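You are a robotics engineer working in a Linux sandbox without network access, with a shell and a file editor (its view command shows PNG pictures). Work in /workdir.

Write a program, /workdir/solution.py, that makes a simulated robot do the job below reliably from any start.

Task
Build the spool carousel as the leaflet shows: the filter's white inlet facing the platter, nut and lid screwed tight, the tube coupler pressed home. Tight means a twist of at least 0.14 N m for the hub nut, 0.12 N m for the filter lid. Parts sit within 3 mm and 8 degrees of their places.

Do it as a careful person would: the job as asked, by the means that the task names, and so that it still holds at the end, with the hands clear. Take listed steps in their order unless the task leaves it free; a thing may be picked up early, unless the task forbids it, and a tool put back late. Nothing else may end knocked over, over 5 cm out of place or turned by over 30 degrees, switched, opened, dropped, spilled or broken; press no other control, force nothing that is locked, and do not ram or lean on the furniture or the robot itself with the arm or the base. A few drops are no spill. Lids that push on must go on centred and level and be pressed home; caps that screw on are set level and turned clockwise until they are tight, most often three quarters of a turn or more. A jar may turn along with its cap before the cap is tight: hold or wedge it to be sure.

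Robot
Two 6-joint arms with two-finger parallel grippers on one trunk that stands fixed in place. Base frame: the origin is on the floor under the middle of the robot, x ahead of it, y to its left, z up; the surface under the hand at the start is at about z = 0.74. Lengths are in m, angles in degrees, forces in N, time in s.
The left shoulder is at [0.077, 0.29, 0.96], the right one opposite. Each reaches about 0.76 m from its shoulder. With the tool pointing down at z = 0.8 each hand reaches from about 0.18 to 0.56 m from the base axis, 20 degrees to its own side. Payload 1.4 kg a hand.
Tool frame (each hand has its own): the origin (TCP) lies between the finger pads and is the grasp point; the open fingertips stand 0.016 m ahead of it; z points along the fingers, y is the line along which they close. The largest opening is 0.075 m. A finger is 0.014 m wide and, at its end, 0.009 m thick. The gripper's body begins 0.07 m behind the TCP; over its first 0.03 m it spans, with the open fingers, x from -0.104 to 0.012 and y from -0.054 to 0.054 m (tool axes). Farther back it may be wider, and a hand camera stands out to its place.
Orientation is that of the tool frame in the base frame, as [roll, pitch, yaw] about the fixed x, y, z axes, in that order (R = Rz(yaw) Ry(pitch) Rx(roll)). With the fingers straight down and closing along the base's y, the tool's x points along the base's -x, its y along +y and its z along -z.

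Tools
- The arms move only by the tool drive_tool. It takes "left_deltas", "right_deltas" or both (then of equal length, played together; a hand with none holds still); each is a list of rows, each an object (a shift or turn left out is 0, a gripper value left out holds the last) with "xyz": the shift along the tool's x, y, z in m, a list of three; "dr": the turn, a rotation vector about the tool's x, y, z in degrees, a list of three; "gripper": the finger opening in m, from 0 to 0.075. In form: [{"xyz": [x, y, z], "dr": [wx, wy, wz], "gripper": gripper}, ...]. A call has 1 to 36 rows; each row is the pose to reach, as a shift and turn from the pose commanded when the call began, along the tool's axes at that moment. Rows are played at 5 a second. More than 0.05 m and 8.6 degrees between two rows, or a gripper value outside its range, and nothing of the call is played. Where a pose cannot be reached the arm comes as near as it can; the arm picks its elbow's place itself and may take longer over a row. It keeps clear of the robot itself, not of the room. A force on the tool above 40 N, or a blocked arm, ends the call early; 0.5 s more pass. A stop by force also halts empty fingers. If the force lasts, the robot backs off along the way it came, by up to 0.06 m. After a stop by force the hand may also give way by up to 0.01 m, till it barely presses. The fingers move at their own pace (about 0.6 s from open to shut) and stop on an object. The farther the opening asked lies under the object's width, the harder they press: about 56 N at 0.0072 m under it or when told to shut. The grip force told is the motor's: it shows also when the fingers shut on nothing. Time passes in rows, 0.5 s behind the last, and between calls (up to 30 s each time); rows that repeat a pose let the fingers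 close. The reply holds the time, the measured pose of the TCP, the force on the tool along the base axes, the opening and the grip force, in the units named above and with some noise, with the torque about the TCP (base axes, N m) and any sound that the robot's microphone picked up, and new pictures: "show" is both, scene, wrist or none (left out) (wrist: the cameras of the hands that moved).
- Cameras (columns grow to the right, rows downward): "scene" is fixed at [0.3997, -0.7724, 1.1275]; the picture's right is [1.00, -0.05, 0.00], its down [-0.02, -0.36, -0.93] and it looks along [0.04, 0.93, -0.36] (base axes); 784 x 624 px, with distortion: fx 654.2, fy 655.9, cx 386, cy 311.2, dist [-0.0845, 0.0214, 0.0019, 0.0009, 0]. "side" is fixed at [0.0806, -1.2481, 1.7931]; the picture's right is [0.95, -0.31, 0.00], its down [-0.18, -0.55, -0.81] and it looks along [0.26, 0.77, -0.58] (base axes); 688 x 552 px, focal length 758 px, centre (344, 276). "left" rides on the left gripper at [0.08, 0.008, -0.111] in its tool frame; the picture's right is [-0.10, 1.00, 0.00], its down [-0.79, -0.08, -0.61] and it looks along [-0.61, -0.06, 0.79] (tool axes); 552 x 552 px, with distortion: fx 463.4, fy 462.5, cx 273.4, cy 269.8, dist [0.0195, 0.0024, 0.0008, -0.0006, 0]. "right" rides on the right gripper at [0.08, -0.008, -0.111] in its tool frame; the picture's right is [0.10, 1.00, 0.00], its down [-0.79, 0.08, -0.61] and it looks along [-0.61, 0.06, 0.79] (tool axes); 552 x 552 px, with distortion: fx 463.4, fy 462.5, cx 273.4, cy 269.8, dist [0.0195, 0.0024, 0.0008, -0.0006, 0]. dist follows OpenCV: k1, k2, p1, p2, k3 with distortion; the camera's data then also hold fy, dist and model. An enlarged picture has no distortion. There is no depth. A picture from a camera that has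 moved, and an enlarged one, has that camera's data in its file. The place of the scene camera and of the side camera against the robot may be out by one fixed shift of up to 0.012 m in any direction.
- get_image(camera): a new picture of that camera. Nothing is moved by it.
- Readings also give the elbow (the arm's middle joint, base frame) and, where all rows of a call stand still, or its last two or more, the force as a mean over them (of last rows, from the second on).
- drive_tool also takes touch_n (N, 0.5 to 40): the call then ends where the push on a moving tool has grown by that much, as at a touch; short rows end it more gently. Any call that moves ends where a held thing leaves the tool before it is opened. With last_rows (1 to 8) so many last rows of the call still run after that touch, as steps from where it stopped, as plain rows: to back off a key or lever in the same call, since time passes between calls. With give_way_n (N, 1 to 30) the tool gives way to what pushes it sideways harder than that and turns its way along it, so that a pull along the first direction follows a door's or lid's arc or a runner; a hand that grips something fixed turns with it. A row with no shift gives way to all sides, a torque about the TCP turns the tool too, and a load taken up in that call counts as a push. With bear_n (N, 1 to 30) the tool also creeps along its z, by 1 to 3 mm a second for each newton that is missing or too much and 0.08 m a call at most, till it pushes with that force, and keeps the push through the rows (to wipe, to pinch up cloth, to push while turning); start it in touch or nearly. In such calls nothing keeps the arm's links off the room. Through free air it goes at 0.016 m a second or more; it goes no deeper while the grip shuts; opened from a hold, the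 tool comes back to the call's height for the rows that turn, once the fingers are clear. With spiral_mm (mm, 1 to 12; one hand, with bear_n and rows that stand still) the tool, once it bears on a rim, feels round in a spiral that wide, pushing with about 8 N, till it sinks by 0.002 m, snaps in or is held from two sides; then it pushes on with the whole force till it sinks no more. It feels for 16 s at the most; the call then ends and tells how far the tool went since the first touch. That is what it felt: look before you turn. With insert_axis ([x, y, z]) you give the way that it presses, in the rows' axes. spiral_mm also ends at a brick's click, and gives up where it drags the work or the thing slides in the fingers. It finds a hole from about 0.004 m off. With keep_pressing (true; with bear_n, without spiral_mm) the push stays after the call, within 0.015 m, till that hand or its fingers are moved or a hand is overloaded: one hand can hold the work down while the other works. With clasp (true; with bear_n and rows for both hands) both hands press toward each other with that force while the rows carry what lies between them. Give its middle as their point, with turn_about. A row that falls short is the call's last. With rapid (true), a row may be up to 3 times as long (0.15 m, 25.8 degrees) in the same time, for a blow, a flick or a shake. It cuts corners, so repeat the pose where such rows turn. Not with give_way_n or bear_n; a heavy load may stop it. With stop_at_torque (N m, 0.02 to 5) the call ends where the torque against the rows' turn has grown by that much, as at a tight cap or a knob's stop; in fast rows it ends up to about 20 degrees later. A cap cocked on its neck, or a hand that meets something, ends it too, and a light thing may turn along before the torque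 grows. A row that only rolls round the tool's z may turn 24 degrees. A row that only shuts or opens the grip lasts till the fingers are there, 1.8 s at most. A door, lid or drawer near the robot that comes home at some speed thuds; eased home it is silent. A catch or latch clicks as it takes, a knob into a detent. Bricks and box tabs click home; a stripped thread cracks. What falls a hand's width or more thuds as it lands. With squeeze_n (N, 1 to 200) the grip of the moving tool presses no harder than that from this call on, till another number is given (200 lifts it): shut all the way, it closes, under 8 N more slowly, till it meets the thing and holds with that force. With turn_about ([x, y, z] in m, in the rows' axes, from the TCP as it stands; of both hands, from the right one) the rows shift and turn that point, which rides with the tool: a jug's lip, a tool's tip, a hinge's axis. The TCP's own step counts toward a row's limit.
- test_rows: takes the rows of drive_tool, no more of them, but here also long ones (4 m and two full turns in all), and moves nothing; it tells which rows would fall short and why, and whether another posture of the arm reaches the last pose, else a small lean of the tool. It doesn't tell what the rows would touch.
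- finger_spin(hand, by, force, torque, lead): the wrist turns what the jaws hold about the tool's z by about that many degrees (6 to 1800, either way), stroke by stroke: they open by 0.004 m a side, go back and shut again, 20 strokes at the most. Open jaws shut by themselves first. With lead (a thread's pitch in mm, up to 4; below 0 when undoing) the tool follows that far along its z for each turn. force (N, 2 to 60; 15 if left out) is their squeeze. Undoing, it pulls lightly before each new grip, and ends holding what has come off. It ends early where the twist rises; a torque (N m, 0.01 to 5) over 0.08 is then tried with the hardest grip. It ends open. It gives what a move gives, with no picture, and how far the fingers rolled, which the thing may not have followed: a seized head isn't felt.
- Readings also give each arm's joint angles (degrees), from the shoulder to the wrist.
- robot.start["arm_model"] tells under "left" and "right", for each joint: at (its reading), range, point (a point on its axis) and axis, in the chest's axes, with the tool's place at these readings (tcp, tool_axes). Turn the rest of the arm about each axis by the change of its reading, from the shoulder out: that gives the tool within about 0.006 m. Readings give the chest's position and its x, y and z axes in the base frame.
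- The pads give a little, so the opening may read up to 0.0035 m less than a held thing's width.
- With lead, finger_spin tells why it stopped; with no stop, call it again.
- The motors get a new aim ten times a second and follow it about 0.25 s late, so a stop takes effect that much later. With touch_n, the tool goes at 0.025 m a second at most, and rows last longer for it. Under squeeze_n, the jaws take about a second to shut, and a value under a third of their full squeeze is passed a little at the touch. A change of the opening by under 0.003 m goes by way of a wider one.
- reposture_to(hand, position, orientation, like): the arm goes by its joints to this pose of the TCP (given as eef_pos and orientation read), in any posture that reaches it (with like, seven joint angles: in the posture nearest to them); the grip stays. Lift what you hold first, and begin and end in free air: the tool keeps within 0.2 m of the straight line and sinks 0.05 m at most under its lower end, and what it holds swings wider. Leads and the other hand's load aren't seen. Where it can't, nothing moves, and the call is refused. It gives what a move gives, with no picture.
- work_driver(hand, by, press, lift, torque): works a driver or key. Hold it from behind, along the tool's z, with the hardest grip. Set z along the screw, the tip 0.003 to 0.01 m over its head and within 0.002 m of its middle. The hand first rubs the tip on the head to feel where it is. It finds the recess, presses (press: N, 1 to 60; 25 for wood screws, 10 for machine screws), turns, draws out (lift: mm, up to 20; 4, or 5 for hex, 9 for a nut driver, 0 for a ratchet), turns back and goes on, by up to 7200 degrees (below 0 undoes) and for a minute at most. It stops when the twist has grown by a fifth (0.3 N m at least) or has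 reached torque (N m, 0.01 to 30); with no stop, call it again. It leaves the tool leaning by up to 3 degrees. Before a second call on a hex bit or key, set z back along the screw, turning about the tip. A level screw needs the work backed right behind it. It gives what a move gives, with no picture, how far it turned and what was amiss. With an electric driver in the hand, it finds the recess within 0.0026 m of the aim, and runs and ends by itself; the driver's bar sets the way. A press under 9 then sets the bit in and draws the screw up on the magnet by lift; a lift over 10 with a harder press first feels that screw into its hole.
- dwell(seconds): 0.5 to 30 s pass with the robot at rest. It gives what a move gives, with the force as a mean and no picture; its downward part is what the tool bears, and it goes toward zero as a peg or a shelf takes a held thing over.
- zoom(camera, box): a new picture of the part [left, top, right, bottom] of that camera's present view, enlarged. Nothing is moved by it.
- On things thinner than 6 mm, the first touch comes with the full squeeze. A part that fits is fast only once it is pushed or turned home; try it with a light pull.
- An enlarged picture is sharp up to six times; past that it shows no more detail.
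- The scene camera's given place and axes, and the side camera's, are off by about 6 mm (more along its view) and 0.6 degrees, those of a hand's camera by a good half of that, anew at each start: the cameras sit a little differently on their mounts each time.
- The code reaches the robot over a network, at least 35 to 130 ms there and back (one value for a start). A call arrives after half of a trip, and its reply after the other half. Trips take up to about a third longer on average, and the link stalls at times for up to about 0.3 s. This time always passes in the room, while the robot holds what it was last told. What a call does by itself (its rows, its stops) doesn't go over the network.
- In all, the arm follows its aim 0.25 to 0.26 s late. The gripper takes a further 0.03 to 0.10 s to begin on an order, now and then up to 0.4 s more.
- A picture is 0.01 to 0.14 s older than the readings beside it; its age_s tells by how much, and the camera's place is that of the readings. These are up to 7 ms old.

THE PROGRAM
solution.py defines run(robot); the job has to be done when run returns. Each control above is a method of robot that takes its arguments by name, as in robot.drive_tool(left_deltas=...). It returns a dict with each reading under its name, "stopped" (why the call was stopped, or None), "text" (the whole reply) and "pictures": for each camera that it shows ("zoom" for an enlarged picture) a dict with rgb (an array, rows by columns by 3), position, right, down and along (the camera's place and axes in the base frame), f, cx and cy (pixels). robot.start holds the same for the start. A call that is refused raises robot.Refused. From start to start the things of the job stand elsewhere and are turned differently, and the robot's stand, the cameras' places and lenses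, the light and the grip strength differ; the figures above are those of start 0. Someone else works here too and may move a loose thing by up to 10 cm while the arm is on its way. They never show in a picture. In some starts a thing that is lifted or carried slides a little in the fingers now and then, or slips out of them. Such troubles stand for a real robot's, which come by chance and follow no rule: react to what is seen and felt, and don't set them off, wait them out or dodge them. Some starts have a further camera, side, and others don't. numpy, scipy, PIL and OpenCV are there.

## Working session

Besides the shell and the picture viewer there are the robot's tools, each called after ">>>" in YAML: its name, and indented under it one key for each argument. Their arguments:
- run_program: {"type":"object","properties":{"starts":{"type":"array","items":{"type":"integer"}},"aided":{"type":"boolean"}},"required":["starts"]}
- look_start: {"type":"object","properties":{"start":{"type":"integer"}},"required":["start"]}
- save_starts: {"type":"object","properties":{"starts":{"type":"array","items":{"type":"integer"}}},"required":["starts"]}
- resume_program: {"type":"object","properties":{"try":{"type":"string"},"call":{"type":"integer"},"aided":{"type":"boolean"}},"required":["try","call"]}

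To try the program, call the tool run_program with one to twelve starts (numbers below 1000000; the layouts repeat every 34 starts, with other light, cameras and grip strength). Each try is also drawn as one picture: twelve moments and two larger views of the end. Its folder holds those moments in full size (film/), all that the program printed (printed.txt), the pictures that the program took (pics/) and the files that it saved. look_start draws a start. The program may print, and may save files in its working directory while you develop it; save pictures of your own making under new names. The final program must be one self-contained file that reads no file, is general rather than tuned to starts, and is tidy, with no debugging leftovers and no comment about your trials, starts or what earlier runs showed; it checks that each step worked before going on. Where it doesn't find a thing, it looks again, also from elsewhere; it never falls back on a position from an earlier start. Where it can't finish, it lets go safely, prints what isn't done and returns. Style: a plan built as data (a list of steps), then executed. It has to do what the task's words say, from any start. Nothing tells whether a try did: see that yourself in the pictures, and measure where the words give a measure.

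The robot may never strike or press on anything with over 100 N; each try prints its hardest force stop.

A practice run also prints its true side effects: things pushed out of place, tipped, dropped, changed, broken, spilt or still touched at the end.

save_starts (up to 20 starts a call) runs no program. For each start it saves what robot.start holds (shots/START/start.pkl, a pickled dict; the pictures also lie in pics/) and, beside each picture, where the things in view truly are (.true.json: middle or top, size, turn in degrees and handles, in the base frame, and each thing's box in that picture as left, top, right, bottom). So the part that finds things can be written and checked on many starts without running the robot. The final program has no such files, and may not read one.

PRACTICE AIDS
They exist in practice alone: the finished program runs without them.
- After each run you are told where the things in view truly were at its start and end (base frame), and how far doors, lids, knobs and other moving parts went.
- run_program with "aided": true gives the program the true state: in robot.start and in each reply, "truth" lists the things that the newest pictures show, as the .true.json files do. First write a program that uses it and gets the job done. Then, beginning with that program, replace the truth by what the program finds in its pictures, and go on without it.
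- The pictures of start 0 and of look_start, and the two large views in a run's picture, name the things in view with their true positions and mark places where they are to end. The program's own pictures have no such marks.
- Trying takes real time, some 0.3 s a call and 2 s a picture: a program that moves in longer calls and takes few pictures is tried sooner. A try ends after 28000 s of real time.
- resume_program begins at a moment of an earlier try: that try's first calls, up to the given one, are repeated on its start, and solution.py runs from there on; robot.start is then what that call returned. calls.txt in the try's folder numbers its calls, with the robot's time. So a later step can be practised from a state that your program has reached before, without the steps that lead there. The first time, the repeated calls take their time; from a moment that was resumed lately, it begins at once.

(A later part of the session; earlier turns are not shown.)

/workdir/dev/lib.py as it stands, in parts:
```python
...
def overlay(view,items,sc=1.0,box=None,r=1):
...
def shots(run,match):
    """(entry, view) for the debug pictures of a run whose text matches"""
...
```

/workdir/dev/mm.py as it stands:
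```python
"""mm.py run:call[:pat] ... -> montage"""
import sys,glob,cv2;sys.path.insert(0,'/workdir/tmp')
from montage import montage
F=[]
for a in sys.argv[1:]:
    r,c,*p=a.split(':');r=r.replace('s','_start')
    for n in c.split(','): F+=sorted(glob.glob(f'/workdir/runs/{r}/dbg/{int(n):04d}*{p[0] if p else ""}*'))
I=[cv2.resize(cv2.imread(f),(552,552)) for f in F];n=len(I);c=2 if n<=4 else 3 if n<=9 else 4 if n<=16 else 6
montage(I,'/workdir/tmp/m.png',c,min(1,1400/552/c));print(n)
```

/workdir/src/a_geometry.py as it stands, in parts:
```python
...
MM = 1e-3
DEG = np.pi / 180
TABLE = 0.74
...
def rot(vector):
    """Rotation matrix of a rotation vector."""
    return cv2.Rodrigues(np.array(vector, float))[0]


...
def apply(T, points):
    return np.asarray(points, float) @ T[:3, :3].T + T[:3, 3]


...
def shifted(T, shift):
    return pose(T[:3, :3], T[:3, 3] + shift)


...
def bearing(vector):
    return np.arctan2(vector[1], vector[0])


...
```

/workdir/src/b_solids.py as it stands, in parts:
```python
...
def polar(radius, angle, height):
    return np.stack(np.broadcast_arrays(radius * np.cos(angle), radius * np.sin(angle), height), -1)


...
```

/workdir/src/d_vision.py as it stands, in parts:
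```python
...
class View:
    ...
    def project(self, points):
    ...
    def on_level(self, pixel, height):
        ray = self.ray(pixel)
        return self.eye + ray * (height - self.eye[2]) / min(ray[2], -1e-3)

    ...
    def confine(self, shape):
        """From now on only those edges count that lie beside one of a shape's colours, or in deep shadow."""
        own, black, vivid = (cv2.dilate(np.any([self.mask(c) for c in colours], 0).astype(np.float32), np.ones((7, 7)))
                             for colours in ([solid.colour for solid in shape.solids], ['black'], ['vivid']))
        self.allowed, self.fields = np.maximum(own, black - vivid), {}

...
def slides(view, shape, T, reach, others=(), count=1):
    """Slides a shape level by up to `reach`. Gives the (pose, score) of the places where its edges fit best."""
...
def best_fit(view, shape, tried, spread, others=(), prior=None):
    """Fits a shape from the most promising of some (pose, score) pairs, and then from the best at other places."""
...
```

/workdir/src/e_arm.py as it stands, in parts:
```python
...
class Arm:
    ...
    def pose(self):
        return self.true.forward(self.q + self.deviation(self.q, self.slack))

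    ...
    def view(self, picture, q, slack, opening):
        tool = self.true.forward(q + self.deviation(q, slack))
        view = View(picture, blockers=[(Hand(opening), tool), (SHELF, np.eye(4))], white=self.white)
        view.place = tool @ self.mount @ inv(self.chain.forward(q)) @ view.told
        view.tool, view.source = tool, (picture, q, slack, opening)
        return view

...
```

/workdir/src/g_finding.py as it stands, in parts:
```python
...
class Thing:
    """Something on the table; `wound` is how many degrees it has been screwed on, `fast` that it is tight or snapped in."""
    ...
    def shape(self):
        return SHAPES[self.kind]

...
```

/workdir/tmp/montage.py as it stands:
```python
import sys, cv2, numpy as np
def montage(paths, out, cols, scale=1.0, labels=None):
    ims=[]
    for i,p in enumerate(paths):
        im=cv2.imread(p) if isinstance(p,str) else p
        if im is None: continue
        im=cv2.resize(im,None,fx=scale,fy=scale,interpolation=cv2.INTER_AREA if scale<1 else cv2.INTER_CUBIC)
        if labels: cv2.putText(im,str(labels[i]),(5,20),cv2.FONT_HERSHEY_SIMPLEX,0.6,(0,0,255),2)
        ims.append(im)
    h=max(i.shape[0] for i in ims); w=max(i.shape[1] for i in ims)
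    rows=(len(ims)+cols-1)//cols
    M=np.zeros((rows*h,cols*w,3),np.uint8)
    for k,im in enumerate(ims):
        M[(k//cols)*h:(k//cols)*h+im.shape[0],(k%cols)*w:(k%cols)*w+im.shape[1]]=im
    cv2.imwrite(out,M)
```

```bash
cd /workdir; cat src/e_arm.py src/f_calibration.py src/l_screwing.py; cat dev/tail.py dev/t6.py
```

```text
# ---------------------------------------------------------------------------------------------
# The hand and the arm
# ---------------------------------------------------------------------------------------------

WIDE_OPEN = 0.075
FINGERTIPS = np.array([[0.006, 0, 0.016], [-0.006, 0, 0.016]])
SHELF = Shape([block('dark', (-100, 161), (-445, 445), (810, 863))])


class Hand:
    """The gripper at some opening: the outline of its fingers, and what it hides from its camera."""

    OUTLINES = ([(6.04, 2.62, 16), (6.12, 7.34, -11.05), (6.33, 20.92, -44)],
                [(5.5, 0, 16), (-4.86, 0, 16), (-17.55, 0.05, 2.18), (-47.5, 2.08, -31)])
    PIECES = ([(x, y, z) for xs, ys, z in (((-5.5, 6.5), (-0.5, 3.6), 17), ((-31, 6.7), (-0.5, 8.2), -11))
               for x in xs for y in ys],
              [(x, y, z) for xs, ys, z in (((-31, 6.7), (-0.5, 8.2), -10), ((-100, 7), (2, 31), -62))
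               for x in xs for y in ys])
    BODY = block('dark', (-110, 13), (-80, 80), (-120, -56))
    middle = np.zeros(3)

    def __init__(self, opening):
        self.half = opening / 2 / MM
        fingers = [Convex('dark', finger) for piece in self.PIECES for finger in self.pair(piece)]
        self.blocks = Shape([self.BODY] + fingers).blocks

    def pair(self, points):
        return [(np.array(points) + [0, self.half, 0]) * [1, side, 1] for side in (-1, 1)]

    def edges(self, eye):
        lines = [(a * MM, b * MM) for o in self.OUTLINES for line in self.pair(o) for a, b in zip(line, line[1:])]
        points = np.vstack([a + np.outer(np.linspace(0.15, 0.85, 12), b - a) for a, b in lines])
        return points, np.repeat([unit(b - a) for a, b in lines], 12, 0), np.ones(len(points))


class Friction:
    """Learns how far each joint trails its command: a bias and a dead band, both growing with the load."""

    SCATTER = np.diag([(0.5 * MM) ** 2] * 3 + [(0.17 * DEG) ** 2] * 3)
    DRIFT = np.diag(np.r_[[0.003, 0.01, 0.01, 0.005, 0.003, 0.003], np.zeros(18)] * DEG) ** 2

    def __init__(self):
        self.values = DEG * np.ravel([[0, 0, -0.1, 0.03, 0, 0], [0] * 6, [0.26, 0.3, 0.3, 0.36, 0.38, 0.33], [0, 0.05, 0.06, 0.1, 0.1, 0]])
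        self.doubt = np.diag(DEG * np.ravel([[0.03, 0.15, 0.2, 0.1, 0.03, 0.03], [0, 0.02, 0.02, 0.15, 0.15, 0],
                                             [0.07] * 6, [0, 0.015, 0.02, 0.05, 0.05, 0]])) ** 2

    @staticmethod
    def terms(way, load):
        return np.hstack([np.diag(term) for term in (np.ones(6), load, way, way * abs(load))])

    def lead(self, way, load):
        """What must be added to the commands of joints that go `way` (1 or -1) or are to stand (0)."""
        return self.terms(way, load) @ self.values

    def learn(self, way, load, trail, jacobian):
        moved, terms, spread = way != 0, self.terms(way, load), np.linalg.pinv(jacobian)
        noise = (spread @ self.SCATTER @ spread.T + np.eye(6) * (0.07 * DEG) ** 2)[np.ix_(moved, moved)]
        terms, miss = terms[moved], (trail - terms @ self.values)[moved]
        doubt = self.doubt + self.DRIFT
        surprise = miss @ np.linalg.solve(terms @ doubt @ terms.T + noise, miss)
        gain = doubt @ terms.T @ np.linalg.inv(terms @ doubt @ terms.T + noise * max(surprise / 12, 1))
        self.values, self.doubt = self.values + gain @ miss, doubt - gain @ terms @ doubt


class Arm:
    """One arm. The poses it takes and gives are true ones; its calibration relates them to the motors'."""

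    STIFFNESS = np.array([80.0, 80.0, 80.0, 10.0, 10.0, 10.0])
    NEGLIGIBLE = np.array([0.05, 0.03, 0.03, 0.06, 0.12, 0.3]) * DEG
    # Rows: joint offsets, flex per N m of weight, play, the shoulder's step and the hand's step.
    UNITS = np.array([[DEG] * 6] * 3 + [[MM] * 3 + [DEG] * 3] * 2)
    USUAL = UNITS * [[0] * 6, [0, 0.04, 0.06, 0.45, 0.35, 0], [0.13, 0, 0, 0.02, 0.05, 0.05], [0] * 6, [0] * 6]
    SPREAD = UNITS * [[2.5] * 6, [0.001, 0.04, 0.06, 0.15, 0.15, 0.001], [0.05, 0.02, 0.03, 0.02, 0.03, 0.03],
                      [10, 10, 5, 1, 1, 0.001], [1, 1, 1.5, 0.15, 0.15, 0.1]]

    def __init__(self, robot, name, side):
        self.robot, self.name, self.chain = robot, name, Chain(side)
        self.mount, self.white = np.eye(4), np.ones(3)
        self.friction, self.slack = Friction(), np.zeros(6)
        self.q = None
        self.take(robot.start)
        self.adjust(self.USUAL)
        self.aim = self.chain.forward(self.q)
        self.lens = View(robot.start['pictures'][name])
        self.told_camera = inv(self.aim) @ self.lens.told

    # Readings and calibration

    def take(self, reply):
        self.reply = reply
        turn = Rotation.from_euler('xyz', self.reading('orientation'), degrees=True).as_matrix()
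        q = self.chain.inverse(pose(turn, self.reading('eef_pos')))
        if np.isnan(q).any():
            q = self.reading('joint angles')[[0, 1, 3, 4, 5, 6]] * DEG
        if self.q is not None:
            self.slack = np.clip(self.slack + (q - self.q) / (0.15 * DEG), -1, 1)
        self.q = q
        self.width = float(self.reading('grip_width'))

    def reading(self, name):
        return np.array(self.reply[f'{self.name}_{name}'], float)

    def adjust(self, errors):
        self.errors = errors
        self.offsets, self.flex, self.play = errors[:3]
        self.true = Chain(self.chain.side, *errors[3:])
        self.goal = self.pose

    def deviation(self, q, slack):
        return self.offsets + self.flex * self.chain.gravity(q) - self.play * slack

    @property
    def pose(self):
        return self.true.forward(self.q + self.deviation(self.q, self.slack))

    @property
    def camera(self):
        """The camera's pose in the tool's frame."""
        return self.mount @ self.told_camera

    def motors(self, T):
        """The motor angles that put the tool at a true pose, with the play in the middle."""
        q = self.true.inverse(T)
        if np.isnan(q).any():
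            raise Trouble(f'the {self.name} arm cannot reach that far')
        return q - self.deviation(q - self.offsets, 0)

    def room(self, T):
        q = self.true.inverse(T)
        return np.minimum(Chain.room(q), Chain.room(q - self.offsets))

    # Pictures

    def view(self, picture, q, slack, opening):
        tool = self.true.forward(q + self.deviation(q, slack))
        view = View(picture, blockers=[(Hand(opening), tool), (SHELF, np.eye(4))], white=self.white)
        view.place = tool @ self.mount @ inv(self.chain.forward(q)) @ view.told
        view.tool, view.source = tool, (picture, q, slack, opening)
        return view

    def look(self):
        """A fresh picture from the hand's camera."""
        reply = self.reply
        if self.name not in reply.get('pictures', {}):
            reply = self.robot.get_image(camera=self.name)
        self.reply = dict(self.reply, pictures={})
        return self.view(reply['pictures'][self.name], self.q, self.slack, self.width)

    def zoom(self, point, radius):
        """An enlarged picture of what lies within `radius` of a point."""
        self.lens.place = self.pose @ self.camera
        size = self.lens.size
        half = int(np.clip(radius / self.lens.pixel_size(point), size.min() / 8, size.min() / 2 - 1))
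        u, v = np.clip(self.lens.project(point), half, size - half).astype(int).tolist()
        reply = self.robot.zoom(camera=self.name, box=[u - half, v - half, u + half, v + half])
        return self.view(reply['pictures']['zoom'], self.q, self.slack, self.width)

    # Motion

    def drive(self, qs, grip=None, show=False, grip_row=0, **options):
        """Commands motor angles, one set a row. Long steps are divided, and rows are rounded as the robot rounds them."""
        aims, last = [], self.aim
        for q in qs:
            step = difference(self.chain.forward(q), last)
            count = int(max(np.linalg.norm(step[:3]) / 0.048, np.linalg.norm(step[3:]) / (8.3 * DEG))) + 1
            aims += [nudged(last, step * (k + 1) / count) for k in range(count)]
            last = aims[-1]
        for first in range(0, len(aims), 36):
            batch = aims[first:first + 36]
            deltas = [inv(self.aim) @ aim for aim in batch]
            rows = [{'xyz': d[:3, 3].round(4).tolist(), 'dr': (rotvec(d) / DEG).round(2).tolist()} for d in deltas]
            if grip is not None:
                rows[-grip_row]['gripper'] = float(np.clip(grip, 0, WIDE_OPEN))
            if show and first + 36 >= len(aims):
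                options['show'] = 'wrist'
            self.take(self.robot.drive_tool(**{self.name + '_deltas': rows}, **options))
            self.aim = self.aim @ pose(rot(np.multiply(rows[-1]['dr'], DEG)), rows[-1]['xyz'])
            why = self.reply['stopped'] or next((v for k, v in self.reply.items() if 'out of reach' in k), None)
            if why:
                self.anchor()
                raise Trouble(f'the {self.name} arm was stopped: {why}')

    @property
    def command(self):
        return self.chain.inverse(self.aim)

    def anchor(self):
        """Sets the commanded pose outright, to where the arm is."""
        T = self.chain.forward(self.q)
        angles = Rotation.from_matrix(T[:3, :3]).as_euler('xyz', degrees=True)
        with suppress(self.robot.Refused):
            self.take(self.robot.reposture_to(hand=self.name, position=T[:3, 3].tolist(), orientation=angles.tolist()))
        self.aim, self.goal = T, self.pose

    def pushing(self, q, wrench):
        """What must be added to the motors' commands for the tool to exert a wrench."""
        return self.chain.jacobian(q, self.chain.forward(q)[:3, 3]).T @ wrench / self.STIFFNESS

    def follow(self, path, hold=0, grip=None, show=False, free=True, wrench=None, **options):
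        """Moves through true poses, one a row. In free air it learns how far each joint trails."""
        way, travel, edge, rows = np.zeros(6), np.zeros(6), self.q - self.play * self.slack, []
        for T in path:
            q = self.motors(T)
            change = np.where(abs(q - edge) > self.NEGLIGIBLE, q - edge, 0)
            travel = np.where(change * travel < 0, 0, travel) + change
            way, edge = np.sign(travel), edge + change
            rest = np.where(way == 0, self.q, edge + self.play * way)
            rows.append(rest + self.friction.lead(way, self.chain.gravity(q)) + (0 if wrench is None else self.pushing(q, wrench)))
        self.goal = path[-1]
        self.drive(rows + rows[-1:] * hold, grip, show, **options)
        if free and hold:
            way, jacobian = way * (abs(travel) > 0.35 * DEG), self.chain.jacobian(q, self.aim[:3, 3])
            self.friction.learn(way, self.chain.gravity(q), rows[-1] - self.q, jacobian)

    def glide(self, T, step=0.03, **options):
        """Moves straight to a pose, at most `step` a row, easing in and out."""
        self.follow(straight(self.goal, T, step), **options)

    def error(self, T, point=(0, 0, 0)):
        """How far a point that rides with the tool is from where it would be with the tool at T."""
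        return apply(self.pose, point) - apply(T, point)

    def descend(self, T, tolerance, point):
        """Comes down on a pose; if it misses, it draws back a little and comes down again."""
        self.glide(T, 0.01, hold=1, free=False)
        back, bias = 0.003 * UP - 0.005 * T[:3, 2], np.zeros(3)
        for _ in range(4):
            if np.linalg.norm(self.error(T, point) * [1, 1, 0.5]) > tolerance:
                self.follow([shifted(T, back * t - bias) for t in (1, 1, 0.4, 0)], hold=1, free=False)
                bias = np.clip(bias + 0.5 * self.error(T, point), -2 * MM, 2 * MM)

    def grip(self, opening, **options):
        """Eases the joints, so that the tool stays where it is, and then moves the fingers."""
        self.follow([self.pose], hold=1, grip=opening, free=False, grip_row=1, **options)


def eased(length):
    """Fractions of a way that is `length` rows long at full speed."""
    count = int(np.ceil(length * 1.3 + 0.5 * (length > 0.6))) or 1
    t = np.arange(1, count + 1) / count
    return 0.4 * t + 0.6 * t * t * (3 - 2 * t)


def straight(start, end, step):
    change = difference(end, start)
    length = max(np.linalg.norm(change[:3]) / step, np.linalg.norm(change[3:]) / (8 * DEG))
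    return [nudged(start, change * t) for t in eased(length)]


# ---------------------------------------------------------------------------------------------
# Calibration
# ---------------------------------------------------------------------------------------------

def balance_white(arm, views):
    """Takes the bulk of the pictures, which show mostly the table, for the grey of level GREY."""
    pixels = np.vstack([v.rgb[:v.size[1] // 2:8, ::8].reshape(-1, 3) for v in views]).astype(float)
    pixels = pixels[(pixels.min(1) > 0.6 * np.median(pixels)) & (pixels.max(1) < 250)]
    level = pixels.mean(1, keepdims=True)
    arm.white = np.median(pixels / level, 0) * np.median(level) / GREY


def find_mount(arm, views):
    """Finds how the camera sits on the hand from the outline of the fingers in its pictures."""
    hand = Hand(np.mean([v.source[3] for v in views]))
    frames = [View(v.source[0], arm.told_camera) for v in views]
    hand.radius, best = 0.02, None
    for frame in frames:
        for depth in (-0.008, -0.004, 0, 0.004, 0.008):
            guess = slide(frame, hand, pose(p=arm.told_camera[:3, 2] * depth), 0.012)[0]
            fit = fit_edges([frame], hand, guess, [0.01] * 3 + [0.4 * DEG] * 3, start=2.5 * MM)
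            if best is None or fit.share > best.share:
                best = fit
        if best.share > 0.85:
            break
    fit = fit_edges(frames, hand, best.pose, [0.01] * 3 + [0.3 * DEG] * 3, 1.5 * MM, prior=np.eye(4))
    if fit.share < 0.5:
        raise Trouble(f'the {arm.name} camera does not show the fingers clearly')
    arm.mount = inv(fit.pose)


def lever(arm):
    """Turns a step about one point into the step of a point that lies at `arm` from it."""
    return np.block([[np.eye(3), np.cross(np.eye(3), arm).T], [np.zeros((3, 3)), np.eye(3)]])


def calibrate(arm, sightings, base, freedom):
    """Fits an arm's errors to (view, fit) sightings of the base; `freedom`, up to 1, is how far it may lie from `base`.

    Gives the base's pose and by how many standard deviations each sighting misses it.
    """
    noise = np.diag([(0.3 * MM) ** 2] * 3 + [(0.08 * DEG) ** 2] * 3)
    facts = [(*view.source[1:3], inv(view.tool) @ fit.pose, np.linalg.inv(np.linalg.inv(fit.info + np.eye(6)) + noise))
             for view, fit in sightings]
    scales, x = np.r_[arm.SPREAD.ravel(), np.array([0.1, 0.1, 1e-5, 1e-5, 1e-5, 0.3]) * freedom], np.zeros(36)
    for tolerance in (1e3, 1e3, 30, 10, 5, 3, 3, 3):
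        info, pull, misses = np.eye(36), -x, []
        arm.adjust(arm.USUAL + (x * scales)[:30].reshape(5, 6))
        found = nudged(base, (x * scales)[30:])
        for q, slack, seen, weight in facts:
            angles = q + arm.deviation(q, slack)
            tool = arm.true.forward(angles)
            miss, point = difference(found, tool @ seen), (tool @ seen)[:3, 3]
            joints = arm.true.jacobian(angles, point)
            J = np.hstack([joints, joints * arm.chain.gravity(q), -joints * slack, lever(point - arm.chain.shoulder),
                           lever(point - tool[:3, 3]) @ np.kron(np.eye(2), tool[:3, :3]), -np.eye(6)]) * scales
            misses.append(np.sqrt(miss @ weight @ miss / 6))
            weighted = J.T @ weight / (1 + (misses[-1] / tolerance) ** 2) ** 2
            info, pull = info + weighted @ J, pull + weighted @ miss
        x = x + np.linalg.solve(info, pull)
    return found, np.array(misses)


# ---------------------------------------------------------------------------------------------
# Screwing
# ---------------------------------------------------------------------------------------------

@dataclass(frozen=True)
class Thread:
    """length and pitch are in mm, twist is what counts as tight in N m, and play is how far,
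    in degrees, the part that bears the thread can turn either way from its middle."""
    length: float
    pitch: float
    twist: float
    play: float = 0.0

    @property
    def angle(self):
        return 360 * self.length / self.pitch


class Winder:
    """Turns a load on its thread, in strokes between which the fingers open and go back. Angles are in degrees."""

    WRIST_FRICTION = 0.07
    GAP = 15 * MM

    def __init__(self, load, thread, T, room):
        self.load, self.thread, self.seat, self.angle = load, thread, T @ load.held, 0.0
        self.start = load.height(T) + 0.7 * MM + self.sunk
        angles = np.arange(-240, 241, 5)
        costs = effort(load.arm, np.array([self.tool(a) for a in angles]), room, load.width + self.GAP, thread.length * MM, 0)
        barred = angles[costs > min(costs[angles == 0][0] + 3, 12)]
        self.ends = min(barred[barred > 0], default=245) - 5, max(barred[barred < 0], default=-245) + 5
        log('  range', self.ends, load.arm.q / DEG)  #DEV

    @property
    def sunk(self):
        return min(max(self.load.part.wound, 0) / self.thread.angle, 1) * self.thread.length * MM

    def tool(self, angle, height=0.0):
        return raised(self.seat, height) @ spin(angle * DEG) @ inv(self.load.held)

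    def turn(self, by, force):
        """Turns clockwise (back, if `by` is negative) as far as the stroke goes. Gives the torque against that."""
        end = np.clip(self.angle - by, *sorted(self.ends))
        self.load.push([self.tool(a) for a in np.linspace(self.angle, end, int(abs(by) / 8.1) + 2)[1:]], force)
        self.load.feel()
        self.load.part.wound += self.angle - end
        self.angle = end
        log(f'  turn {self.load.part.wound:.0f} at {end:.0f}', self.load.arm.error(self.tool(end), self.load.held[:3, 3]) / MM, self.load.arm.reading('wrist_force'), self.load.arm.reading('torque'), sound(self.load.arm))  #DEV
        return self.load.arm.reading('torque')[2]

    def stroke(self, by, force):
        """Turns like `turn`, with a new grip first if the stroke is at its end."""
        begin, end = self.ends[::int(np.sign(by))]
        if abs(self.angle - end) < 3:
            self.regrip(begin)
        return self.turn(by, force)

    def regrip(self, towards):
        """Takes a new grip, a whole number of lobes further round."""
        load, height = self.load, self.start - self.sunk
        arm, lobe = load.arm, load.part.shape.period / DEG
        back = np.trunc((towards - self.angle) / lobe) * lobe
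        if back == 0:
            raise Trouble(f'there is no room to turn the {load.part.kind}')
        arm.grip(load.width + self.GAP)
        arm.follow([self.tool(self.angle + back * t, height + 4 * MM * t) for t in eased(abs(back) / 8)], hold=1)
        self.angle += back
        T = self.tool(self.angle, height)
        arm.descend(T, 2 * MM, PAD)
        log('  back', arm.error(T, PAD) / MM)  #DEV
        if abs(arm.error(T, PAD)[2]) < 4 * MM:
            arm.grip(0, squeeze_n=KINDS[load.part.kind].squeeze)
        log('  shut', f'{arm.width / MM:.1f}')  #DEV
        if abs(arm.width - load.width) > 3 * MM:
            raise Trouble(f'the fingers did not get hold of the {load.part.kind} again')

    def tighten(self):
        """Turns till the twist is well over what counts as tight, or stays over it. Tells whether it came to that."""
        part, thread, torques = self.load.part, self.thread, [self.WRIST_FRICTION] * 8
        while part.wound < thread.angle + 720:
            twists = (np.array(torques[-8:]) - np.percentile(torques, 30)) / thread.twist
            if twists[-1] > 3 or twists[-2:].min() > 2 or twists.min() > 1.3:
                return True
            by, force = (3, 9) if twists[-1] > 0.65 else (40, 4) if part.wound < 0.85 * thread.angle else (8, 4)
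            torques.append(self.stroke(by, force))
        return False

    def relax(self):
        """Eases off. Where there is play, turns back till no twist is left, and then to the middle of it."""
        for _ in range(8 if self.thread.play else 0):
            if self.turn(-3, 3) < 0.02:
                break
        self.turn(-self.thread.play, 0)

    def undo(self):
        part = self.load.part
        part.wound = min(part.wound, self.thread.angle)
        while part.wound > -60:
            self.stroke(-40, 0)
import os,glob,io,traceback
_LOG=open('log.txt','w');_N=[0];_R=[None]
def log(*a):
    r=_R[0];print(f'[{r.n if r else 0}]',*a,file=_LOG,flush=True)
def step_text(T,T0,axes=None):
    d=difference(T,T0);d=d if axes is None else axes.T@d
    return '(%.1f %.1f %.1f | %.1f %.1f %.1f)'%(*d[:3]/MM,*d[3:]/DEG)
def tool_text(T): return 'at %.0f %.0f %.0f yaw %.0f pitch %.0f'%(*T[:3,3]/MM,bearing(T[:3,1])/DEG-90,-np.arctan2(T[2,0],-T[2,2])/DEG)
def show(view,text,items):
    os.makedirs('dbg',exist_ok=True);im=view.rgb[:,:,::-1].copy()
    for shape,T,others in items:
        P,D,w=outline(view,shape,T,others)
        for p,x in zip(view.project(apply(T,P)) if len(P) else [],w): cv2.circle(im,tuple(int(round(v*8)) for v in p),8,(0,0,255) if x>.9 else (255,128,0),-1,cv2.LINE_AA,3)
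    cv2.putText(im,f'{_R[0].n} {text}',(5,22),0,.7,(255,0,255),2);_N[0]+=1
    cv2.imwrite(f'dbg/{_R[0].n:04d}_{_N[0]:03d}_{text.split()[0]}.jpg',im)
    pickle.dump(dict(text=text,n=_R[0].n,place=view.place,tool=view.tool,opening=view.source[3],white=np.median(view.rgb[::9,::9]/(view.balanced[::9,::9]+1e-3),(0,1)),poses=[(next((k for k,s in SHAPES.items() if s is sh),'post'),T,[(next((k for k,s in SHAPES.items() if s is o),None),To) for o,To in ot]) for sh,T,ot in items]),_FITS);_FITS.flush()
_FITS=open('fits.pkl','wb')
SIDE=False;RETRY=True
def sound(arm): return ' '.join(f'{k}: {v}' for k,v in arm.reply.items() if not k.startswith(('left','right','chest')) and k not in('t','text','pictures') and v is not None)[:150]
def side_look(arm,point,r=.035):
    if not SIDE: return
    v=View(_R[0].scene);u,w=v.project(point).astype(int).tolist();h=max(int(r/v.pixel_size(point)),40)
    im=arm.robot.zoom(camera='scene',box=[u-h,w-h,u+h,w+h])['pictures']['zoom']['rgb']
    os.makedirs('dbg',exist_ok=True);cv2.imwrite(f'dbg/{_R[0].n:04d}_side.jpg',np.asarray(im)[:,:,::-1])
class _P(pickle.Pickler):
    def persistent_id(s,o):
        if o is _R[0]: return 'robot'
        if isinstance(o,type) and globals().get(o.__name__) is o and o.__module__==__name__: return o.__name__
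class _U(pickle.Unpickler):
    def persistent_load(s,k): return _R[0] if k=='robot' else globals()[k]
def _key(r): return '%.2f_%.4f_%.4f'%(r['t'],r['left_eef_pos'][0],r['right_eef_pos'][0])
def checkpoint(bench,i):
    r=_R[0];reply=r.dwell(seconds=.5);os.makedirs('/workdir/state',exist_ok=True)
    for a in bench.arms: a.take(reply)
    _P(open(f'/workdir/state/{_key(reply)}.pkl','wb')).dump((bench,i,r.scene,r.n));log('CHECKPOINT step',i,'t',reply['t'],'real %.0f'%(time.time()-_T0))
def begin(robot):
    global _T0;_T0=time.time()
    r=_R[0]=Rec(robot);f=f'/workdir/state/{_key(robot.start)}.pkl'
    if robot.start['t']>0:
        bench,i,r.scene,r.n=_U(open(f,'rb')).load();return bench,i
    r.scene=robot.start['pictures']['scene'];bench=Fitter(r,PLAN);bench.prepare();return bench,0
SIDE=True
_run=run
def run(robot):
    r=_R[0]=Rec(robot);r.scene=robot.start['pictures']['scene'];t0=time.time()
    try: _run(r)
    except Exception: log('CRASH',traceback.format_exc());print('CRASH',traceback.format_exc()[-300:])
    log('END real %.0f'%(time.time()-t0))
```

```bash
cd /workdir; grep -n "STEP felt" runs/030_start24/log.txt | head -3; awk '/STEP felt/{p=1} p{print; n++} n>60{exit}' runs/030_start24/log.txt | cut -c1-170; python3 dev/mm.py 030s24:511,518,544
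```

```text
474:[507] STEP felt t 1007.8
485:[516] STEP felt t 1029.7
499:[525] STEP felt t 1050.7
[507] STEP felt t 1007.8
[507] felt left 4.41 at 529 88 767 yaw -21 pitch 20 
[511]   measure felt 0.29 0.99 55 (0.1 -0.1 -0.1 | -0.2 0.1 3.4)
[511]   measure felt 0.36 0.99 52 (0.0 -0.1 0.1 | -0.1 0.0 2.5)
[511]   measure felt 0.59 0.98 52 (9.1 -2.4 10.0 | -119.1 14.7 118.8)
[511]   grasp 11.23 at 520 91 760 yaw -15 pitch 25
[514]   measure felt 0.40 0.97 50 (-1.0 -0.2 -0.2 | -0.0 -0.0 -1.1)
[514]   measure felt 0.25 0.98 48 (-9.8 1.8 -10.0 | 118.9 -14.3 -118.6)
[514]   measure felt 0.22 0.97 50 (-13.0 -6.0 0.0 | 0.0 0.0 -91.7)
[514]   grasp inf at 522 89 739 yaw -196 pitch -170
[514] TROUBLE there is no room to take the felt
[516] STEP felt t 1029.7
[518]   measure felt 0.61 0.99 55 (0.1 0.1 -0.0 | -0.0 -0.0 -0.5)
[518]   measure felt 0.35 0.98 56 (-8.9 3.1 -9.8 | 118.9 -25.2 -121.0)
[518]   measure felt 0.60 0.99 54 (-0.8 -0.9 0.4 | 0.0 0.0 -5.9)
[518] felt left 8.17 at 524 89 760 yaw -18 pitch 15 VIA [ 0.36 -0.11]
[520]   measure felt 0.48 0.99 53 (0.1 -0.1 0.1 | -0.0 -0.0 -0.7)
[520]   measure felt 0.30 0.99 56 (-8.6 3.3 -9.8 | 117.1 -18.0 -116.7)
[520]   measure felt 0.58 0.99 54 (0.2 -0.1 0.1 | 0.0 0.0 -0.6)
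[520]   grasp 4.55 at 523 89 760 yaw -19 pitch 15
[523]   measure felt 0.59 0.99 53 (-0.8 -0.3 0.1 | -0.0 -0.0 -1.4)
[523]   measure felt 0.37 0.99 52 (-9.1 3.2 -9.9 | 116.1 -15.8 -114.8)
[523]   measure felt 0.32 0.96 55 (-12.0 -5.6 -0.0 | -0.3 -0.1 -84.3)
[523]   grasp inf at 523 89 739 yaw -200 pitch -170
[523] TROUBLE there is no room to take the felt
[525] STEP felt t 1050.7
[527]   measure felt 0.58 0.99 54 (-0.2 0.0 0.2 | -0.0 -0.0 -0.4)
[527]   measure felt 0.34 0.99 58 (-8.2 3.8 -10.1 | 114.7 -23.6 -114.9)
[527]   measure felt 0.57 0.99 54 (-0.1 -0.0 0.2 | 0.0 0.0 -0.4)
[527] felt left 10.12 at 524 91 761 yaw -23 pitch 15 VIA [ 0.28 -0.11]
[529]   measure felt 0.56 0.98 54 (-0.1 0.3 0.3 | 0.0 0.1 1.2)
[529]   measure felt 0.34 0.97 55 (-8.4 3.9 -10.0 | 113.7 -19.0 -112.0)
[529]   measure felt 0.48 0.99 55 (-0.3 -1.4 -0.2 | 0.0 0.0 -6.4)
[529]   grasp inf at 523 89 740 yaw -202 pitch -170
[529] TROUBLE there is no room to take the felt
[531] STEP felt t 1066.2
[533]   measure felt 0.58 0.99 57 (0.2 0.1 -0.0 | -0.0 -0.0 -0.2)
[533]   measure felt 0.31 0.98 57 (-8.2 2.7 -10.5 | 117.2 -15.7 -116.6)
[533]   measure felt 0.63 0.99 55 (-0.1 -1.2 -0.3 | 0.0 0.0 -5.6)
[533] felt left 10.32 at 523 89 761 yaw -18 pitch 15 VIA [ 0.36 -0.11]
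[535]   measure felt 0.57 0.99 52 (-0.1 -0.3 0.1 | -0.0 -0.0 -1.7)
[535]   measure felt 0.35 0.99 54 (-8.3 2.7 -10.5 | 118.2 -17.7 -118.2)
[535]   measure felt 0.51 0.98 51 (0.6 1.1 -0.3 | 0.0 0.0 5.7)
[535]   grasp 10.76 at 522 90 761 yaw -19 pitch 15
[538]   measure felt 0.57 0.99 53 (-0.0 0.1 -0.1 | -0.0 -0.0 -1.4)
[538]   measure felt 0.39 0.98 54 (-8.3 3.2 -10.5 | 117.3 -19.3 -117.4)
[538]   measure felt 0.34 0.95 55 (-11.0 -5.6 -0.9 | -0.3 -0.2 -84.3)
[538]   grasp inf at 523 90 740 yaw -200 pitch -170
[538] TROUBLE there is no room to take the felt
[540] STEP felt t 1084.4
[542]   measure felt 0.60 0.99 57 (0.2 0.1 0.0 | -0.0 -0.1 0.1)
[542]   measure felt 0.33 0.99 56 (-8.0 2.6 -10.6 | 117.6 -19.6 -117.7)
[542]   measure felt 0.61 0.99 55 (0.1 -1.3 -0.4 | 0.0 0.1 -5.3)
[542] felt left 11.56 at 520 92 760 yaw -18 pitch 30 VIA [ 0.43 -0.14]
[544]   measure felt 0.39 0.98 52 (-0.7 0.5 -0.0 | 0.0 0.0 1.0)
[544]   measure felt 0.27 0.78 45 (-17.6 -3.2 -0.6 | 0.1 0.0 -91.9)
[544]   grasp 14.20 at 521 92 761 yaw -18 pitch 20
[547]   measure felt 0.47 0.98 52 (-0.6 -0.2 0.1 | -0.0 -0.0 -1.0)
[547]   measure felt 0.29 0.98 52 (-7.8 2.5 -10.6 | 118.3 -20.0 -118.5)
[547]   measure felt 0.27 0.78 45 (-18.0 -3.2 -0.6 | 0.1 0.0 -94.7)
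[547]   grasp inf at 522 90 740 yaw -199 pitch -170
8
```

View /workdir/tmp/m.png

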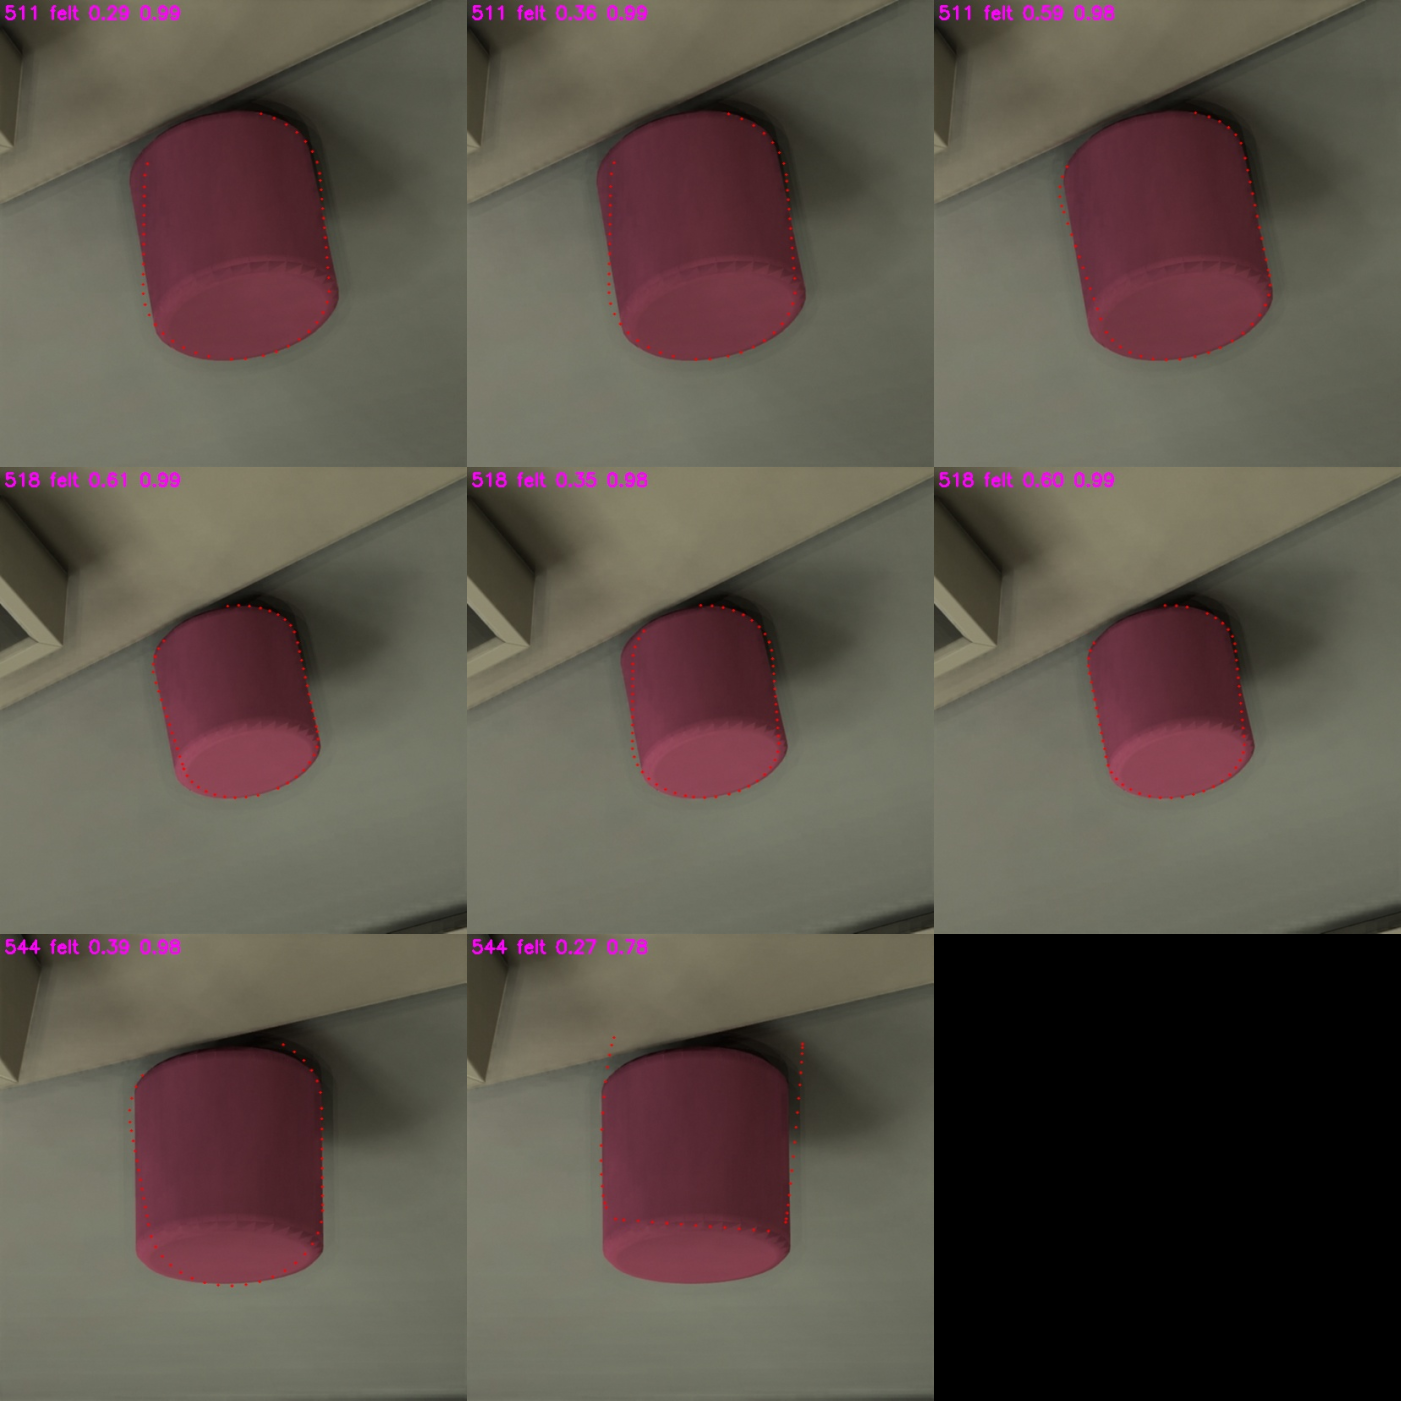

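```bash
cd /workdir/dev; export OMP_NUM_THREADS=1; cat > an50.py <<'E'
from lib import *
def leaning(view, part, floor):
    poses = []
    for tilt, way in product((25, 50), range(0, 360, 45)):
        T = pose(rot(polar(tilt * DEG, way * DEG, 0.0))) @ pose(p=-part.shape.middle)
        poses.append(shifted(T, view.on_level(view.project(part.middle), floor - apply(T, part.shape.corners)[:, 2].min())))
    return poses
ims=[];seen=set()
for run in sys.argv[1:]:
  for e,v in shots(run,'^felt'):
    if (run,e['n']) in seen or e['T'][2,3]>TABLE+.03: continue
    seen.add((run,e['n']))
    part=Thing('felt',e['T']);shape=part.shape;ot=e['others'];v.confine(shape)
    t0=time.time()
    tried=[p for T in leaning(v,part,TABLE) for p in slides(v,shape,T,.004,ot,4)]
    sp=[3*MM,3*MM,1.5*MM,10*DEG,10*DEG,10*DEG]
    f=best_fit(v,shape,tried,sp,ot)
    ax=f.pose[:3,2]
    print(run,e['n'],e['text'],'->%.2f'%f.share,'mid',apply(f.pose,shape.middle)/MM,'tilt %.0f way %.0f'%(np.arccos(ax[2])/DEG,bearing(ax)/DEG),'low %.1f'%((apply(f.pose,shape.corners)[:,2].min()-TABLE)/MM),'%.1fs'%(time.time()-t0))
    ims.append(overlay(v,[(shape,f.pose,ot)],.6))
cv2.imwrite('../tmp/m.png',np.vstack([np.hstack([cv2.resize(i,(350,350)) for i in (ims+[ims[0]*0]*8)[k:k+4]]) for k in range(0,min(len(ims),12),4)]))
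E
python3 an50.py 030_start24 030_start32 030_start1
```

```text
030_start24 511 felt 0.29 0.99 ->0.98 mid [529.76  87.25 752.74] tilt 20 way -1 low 0.7 0.1s
030_start24 514 felt 0.40 0.97 ->1.00 mid [529.07  87.24 752.53] tilt 20 way -1 low 0.4 0.1s
030_start24 518 felt 0.61 0.99 ->0.98 mid [530.42  87.09 753.67] tilt 19 way -1 low 1.6 0.1s
030_start24 520 felt 0.48 0.99 ->1.00 mid [530.45  87.15 752.8 ] tilt 21 way -2 low 0.6 0.1s
030_start24 523 felt 0.59 0.99 ->0.98 mid [530.03  87.06 752.81] tilt 20 way -1 low 0.7 0.1s
030_start24 527 felt 0.58 0.99 ->1.00 mid [530.63  86.89 753.5 ] tilt 20 way -2 low 1.4 0.1s
030_start24 529 felt 0.56 0.98 ->1.00 mid [529.96  86.91 752.98] tilt 20 way -1 low 0.9 0.1s
030_start24 533 felt 0.58 0.99 ->1.00 mid [530.88  87.13 753.5 ] tilt 20 way -2 low 1.4 0.1s
030_start24 535 felt 0.57 0.99 ->1.00 mid [530.25  87.12 752.66] tilt 20 way -2 low 0.5 0.1s
030_start24 538 felt 0.57 0.99 ->0.98 mid [530.    87.56 752.93] tilt 20 way -1 low 0.8 0.1s
030_start24 542 felt 0.60 0.99 ->0.98 mid [530.72  87.07 753.55] tilt 19 way -1 low 1.5 0.1s
030_start24 544 felt 0.39 0.98 ->0.98 mid [529.47  87.75 753.59] tilt 20 way -1 low 1.5 0.1s
030_start24 547 felt 0.47 0.98 ->1.00 mid [529.44  87.48 752.87] tilt 20 way -1 low 0.8 0.1s
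030_start24 551 felt 0.55 0.99 ->0.98 mid [530.61  87.16 753.79] tilt 19 way -1 low 1.7 0.1s
030_start24 553 felt 0.62 0.99 ->1.00 mid [530.44  87.03 752.83] tilt 21 way -2 low 0.7 0.1s
030_start24 556 felt 0.61 0.99 ->0.98 mid [530.07  87.06 752.94] tilt 20 way -1 low 0.9 0.1s
030_start24 560 felt 0.62 0.99 ->0.97 mid [530.48  86.86 753.5 ] tilt 19 way -1 low 1.5 0.1s
030_start24 562 felt 0.54 0.98 ->1.00 mid [530.11  86.92 752.74] tilt 20 way -1 low 0.6 0.1s
030_start24 565 felt 0.52 0.98 ->1.00 mid [529.87  86.85 753.02] tilt 20 way -1 low 0.9 0.1s
030_start24 586 felt 0.62 0.95 ->0.94 mid [280.44 -95.53 750.76] tilt 8 way -101 low -0.0 0.1s
030_start24 589 felt 1.00 0.99 ->0.72 mid [279.1  -94.91 753.54] tilt 47 way 136 low 0.3 0.3s
030_start1 575 felt 1.00 0.99 ->0.62 mid [255.78  24.96 754.72] tilt 44 way -127 low 1.5 0.3s
030_start1 578 felt 1.00 0.99 ->0.58 mid [256.58  24.96 754.19] tilt 47 way -124 low 1.0 0.3s
```

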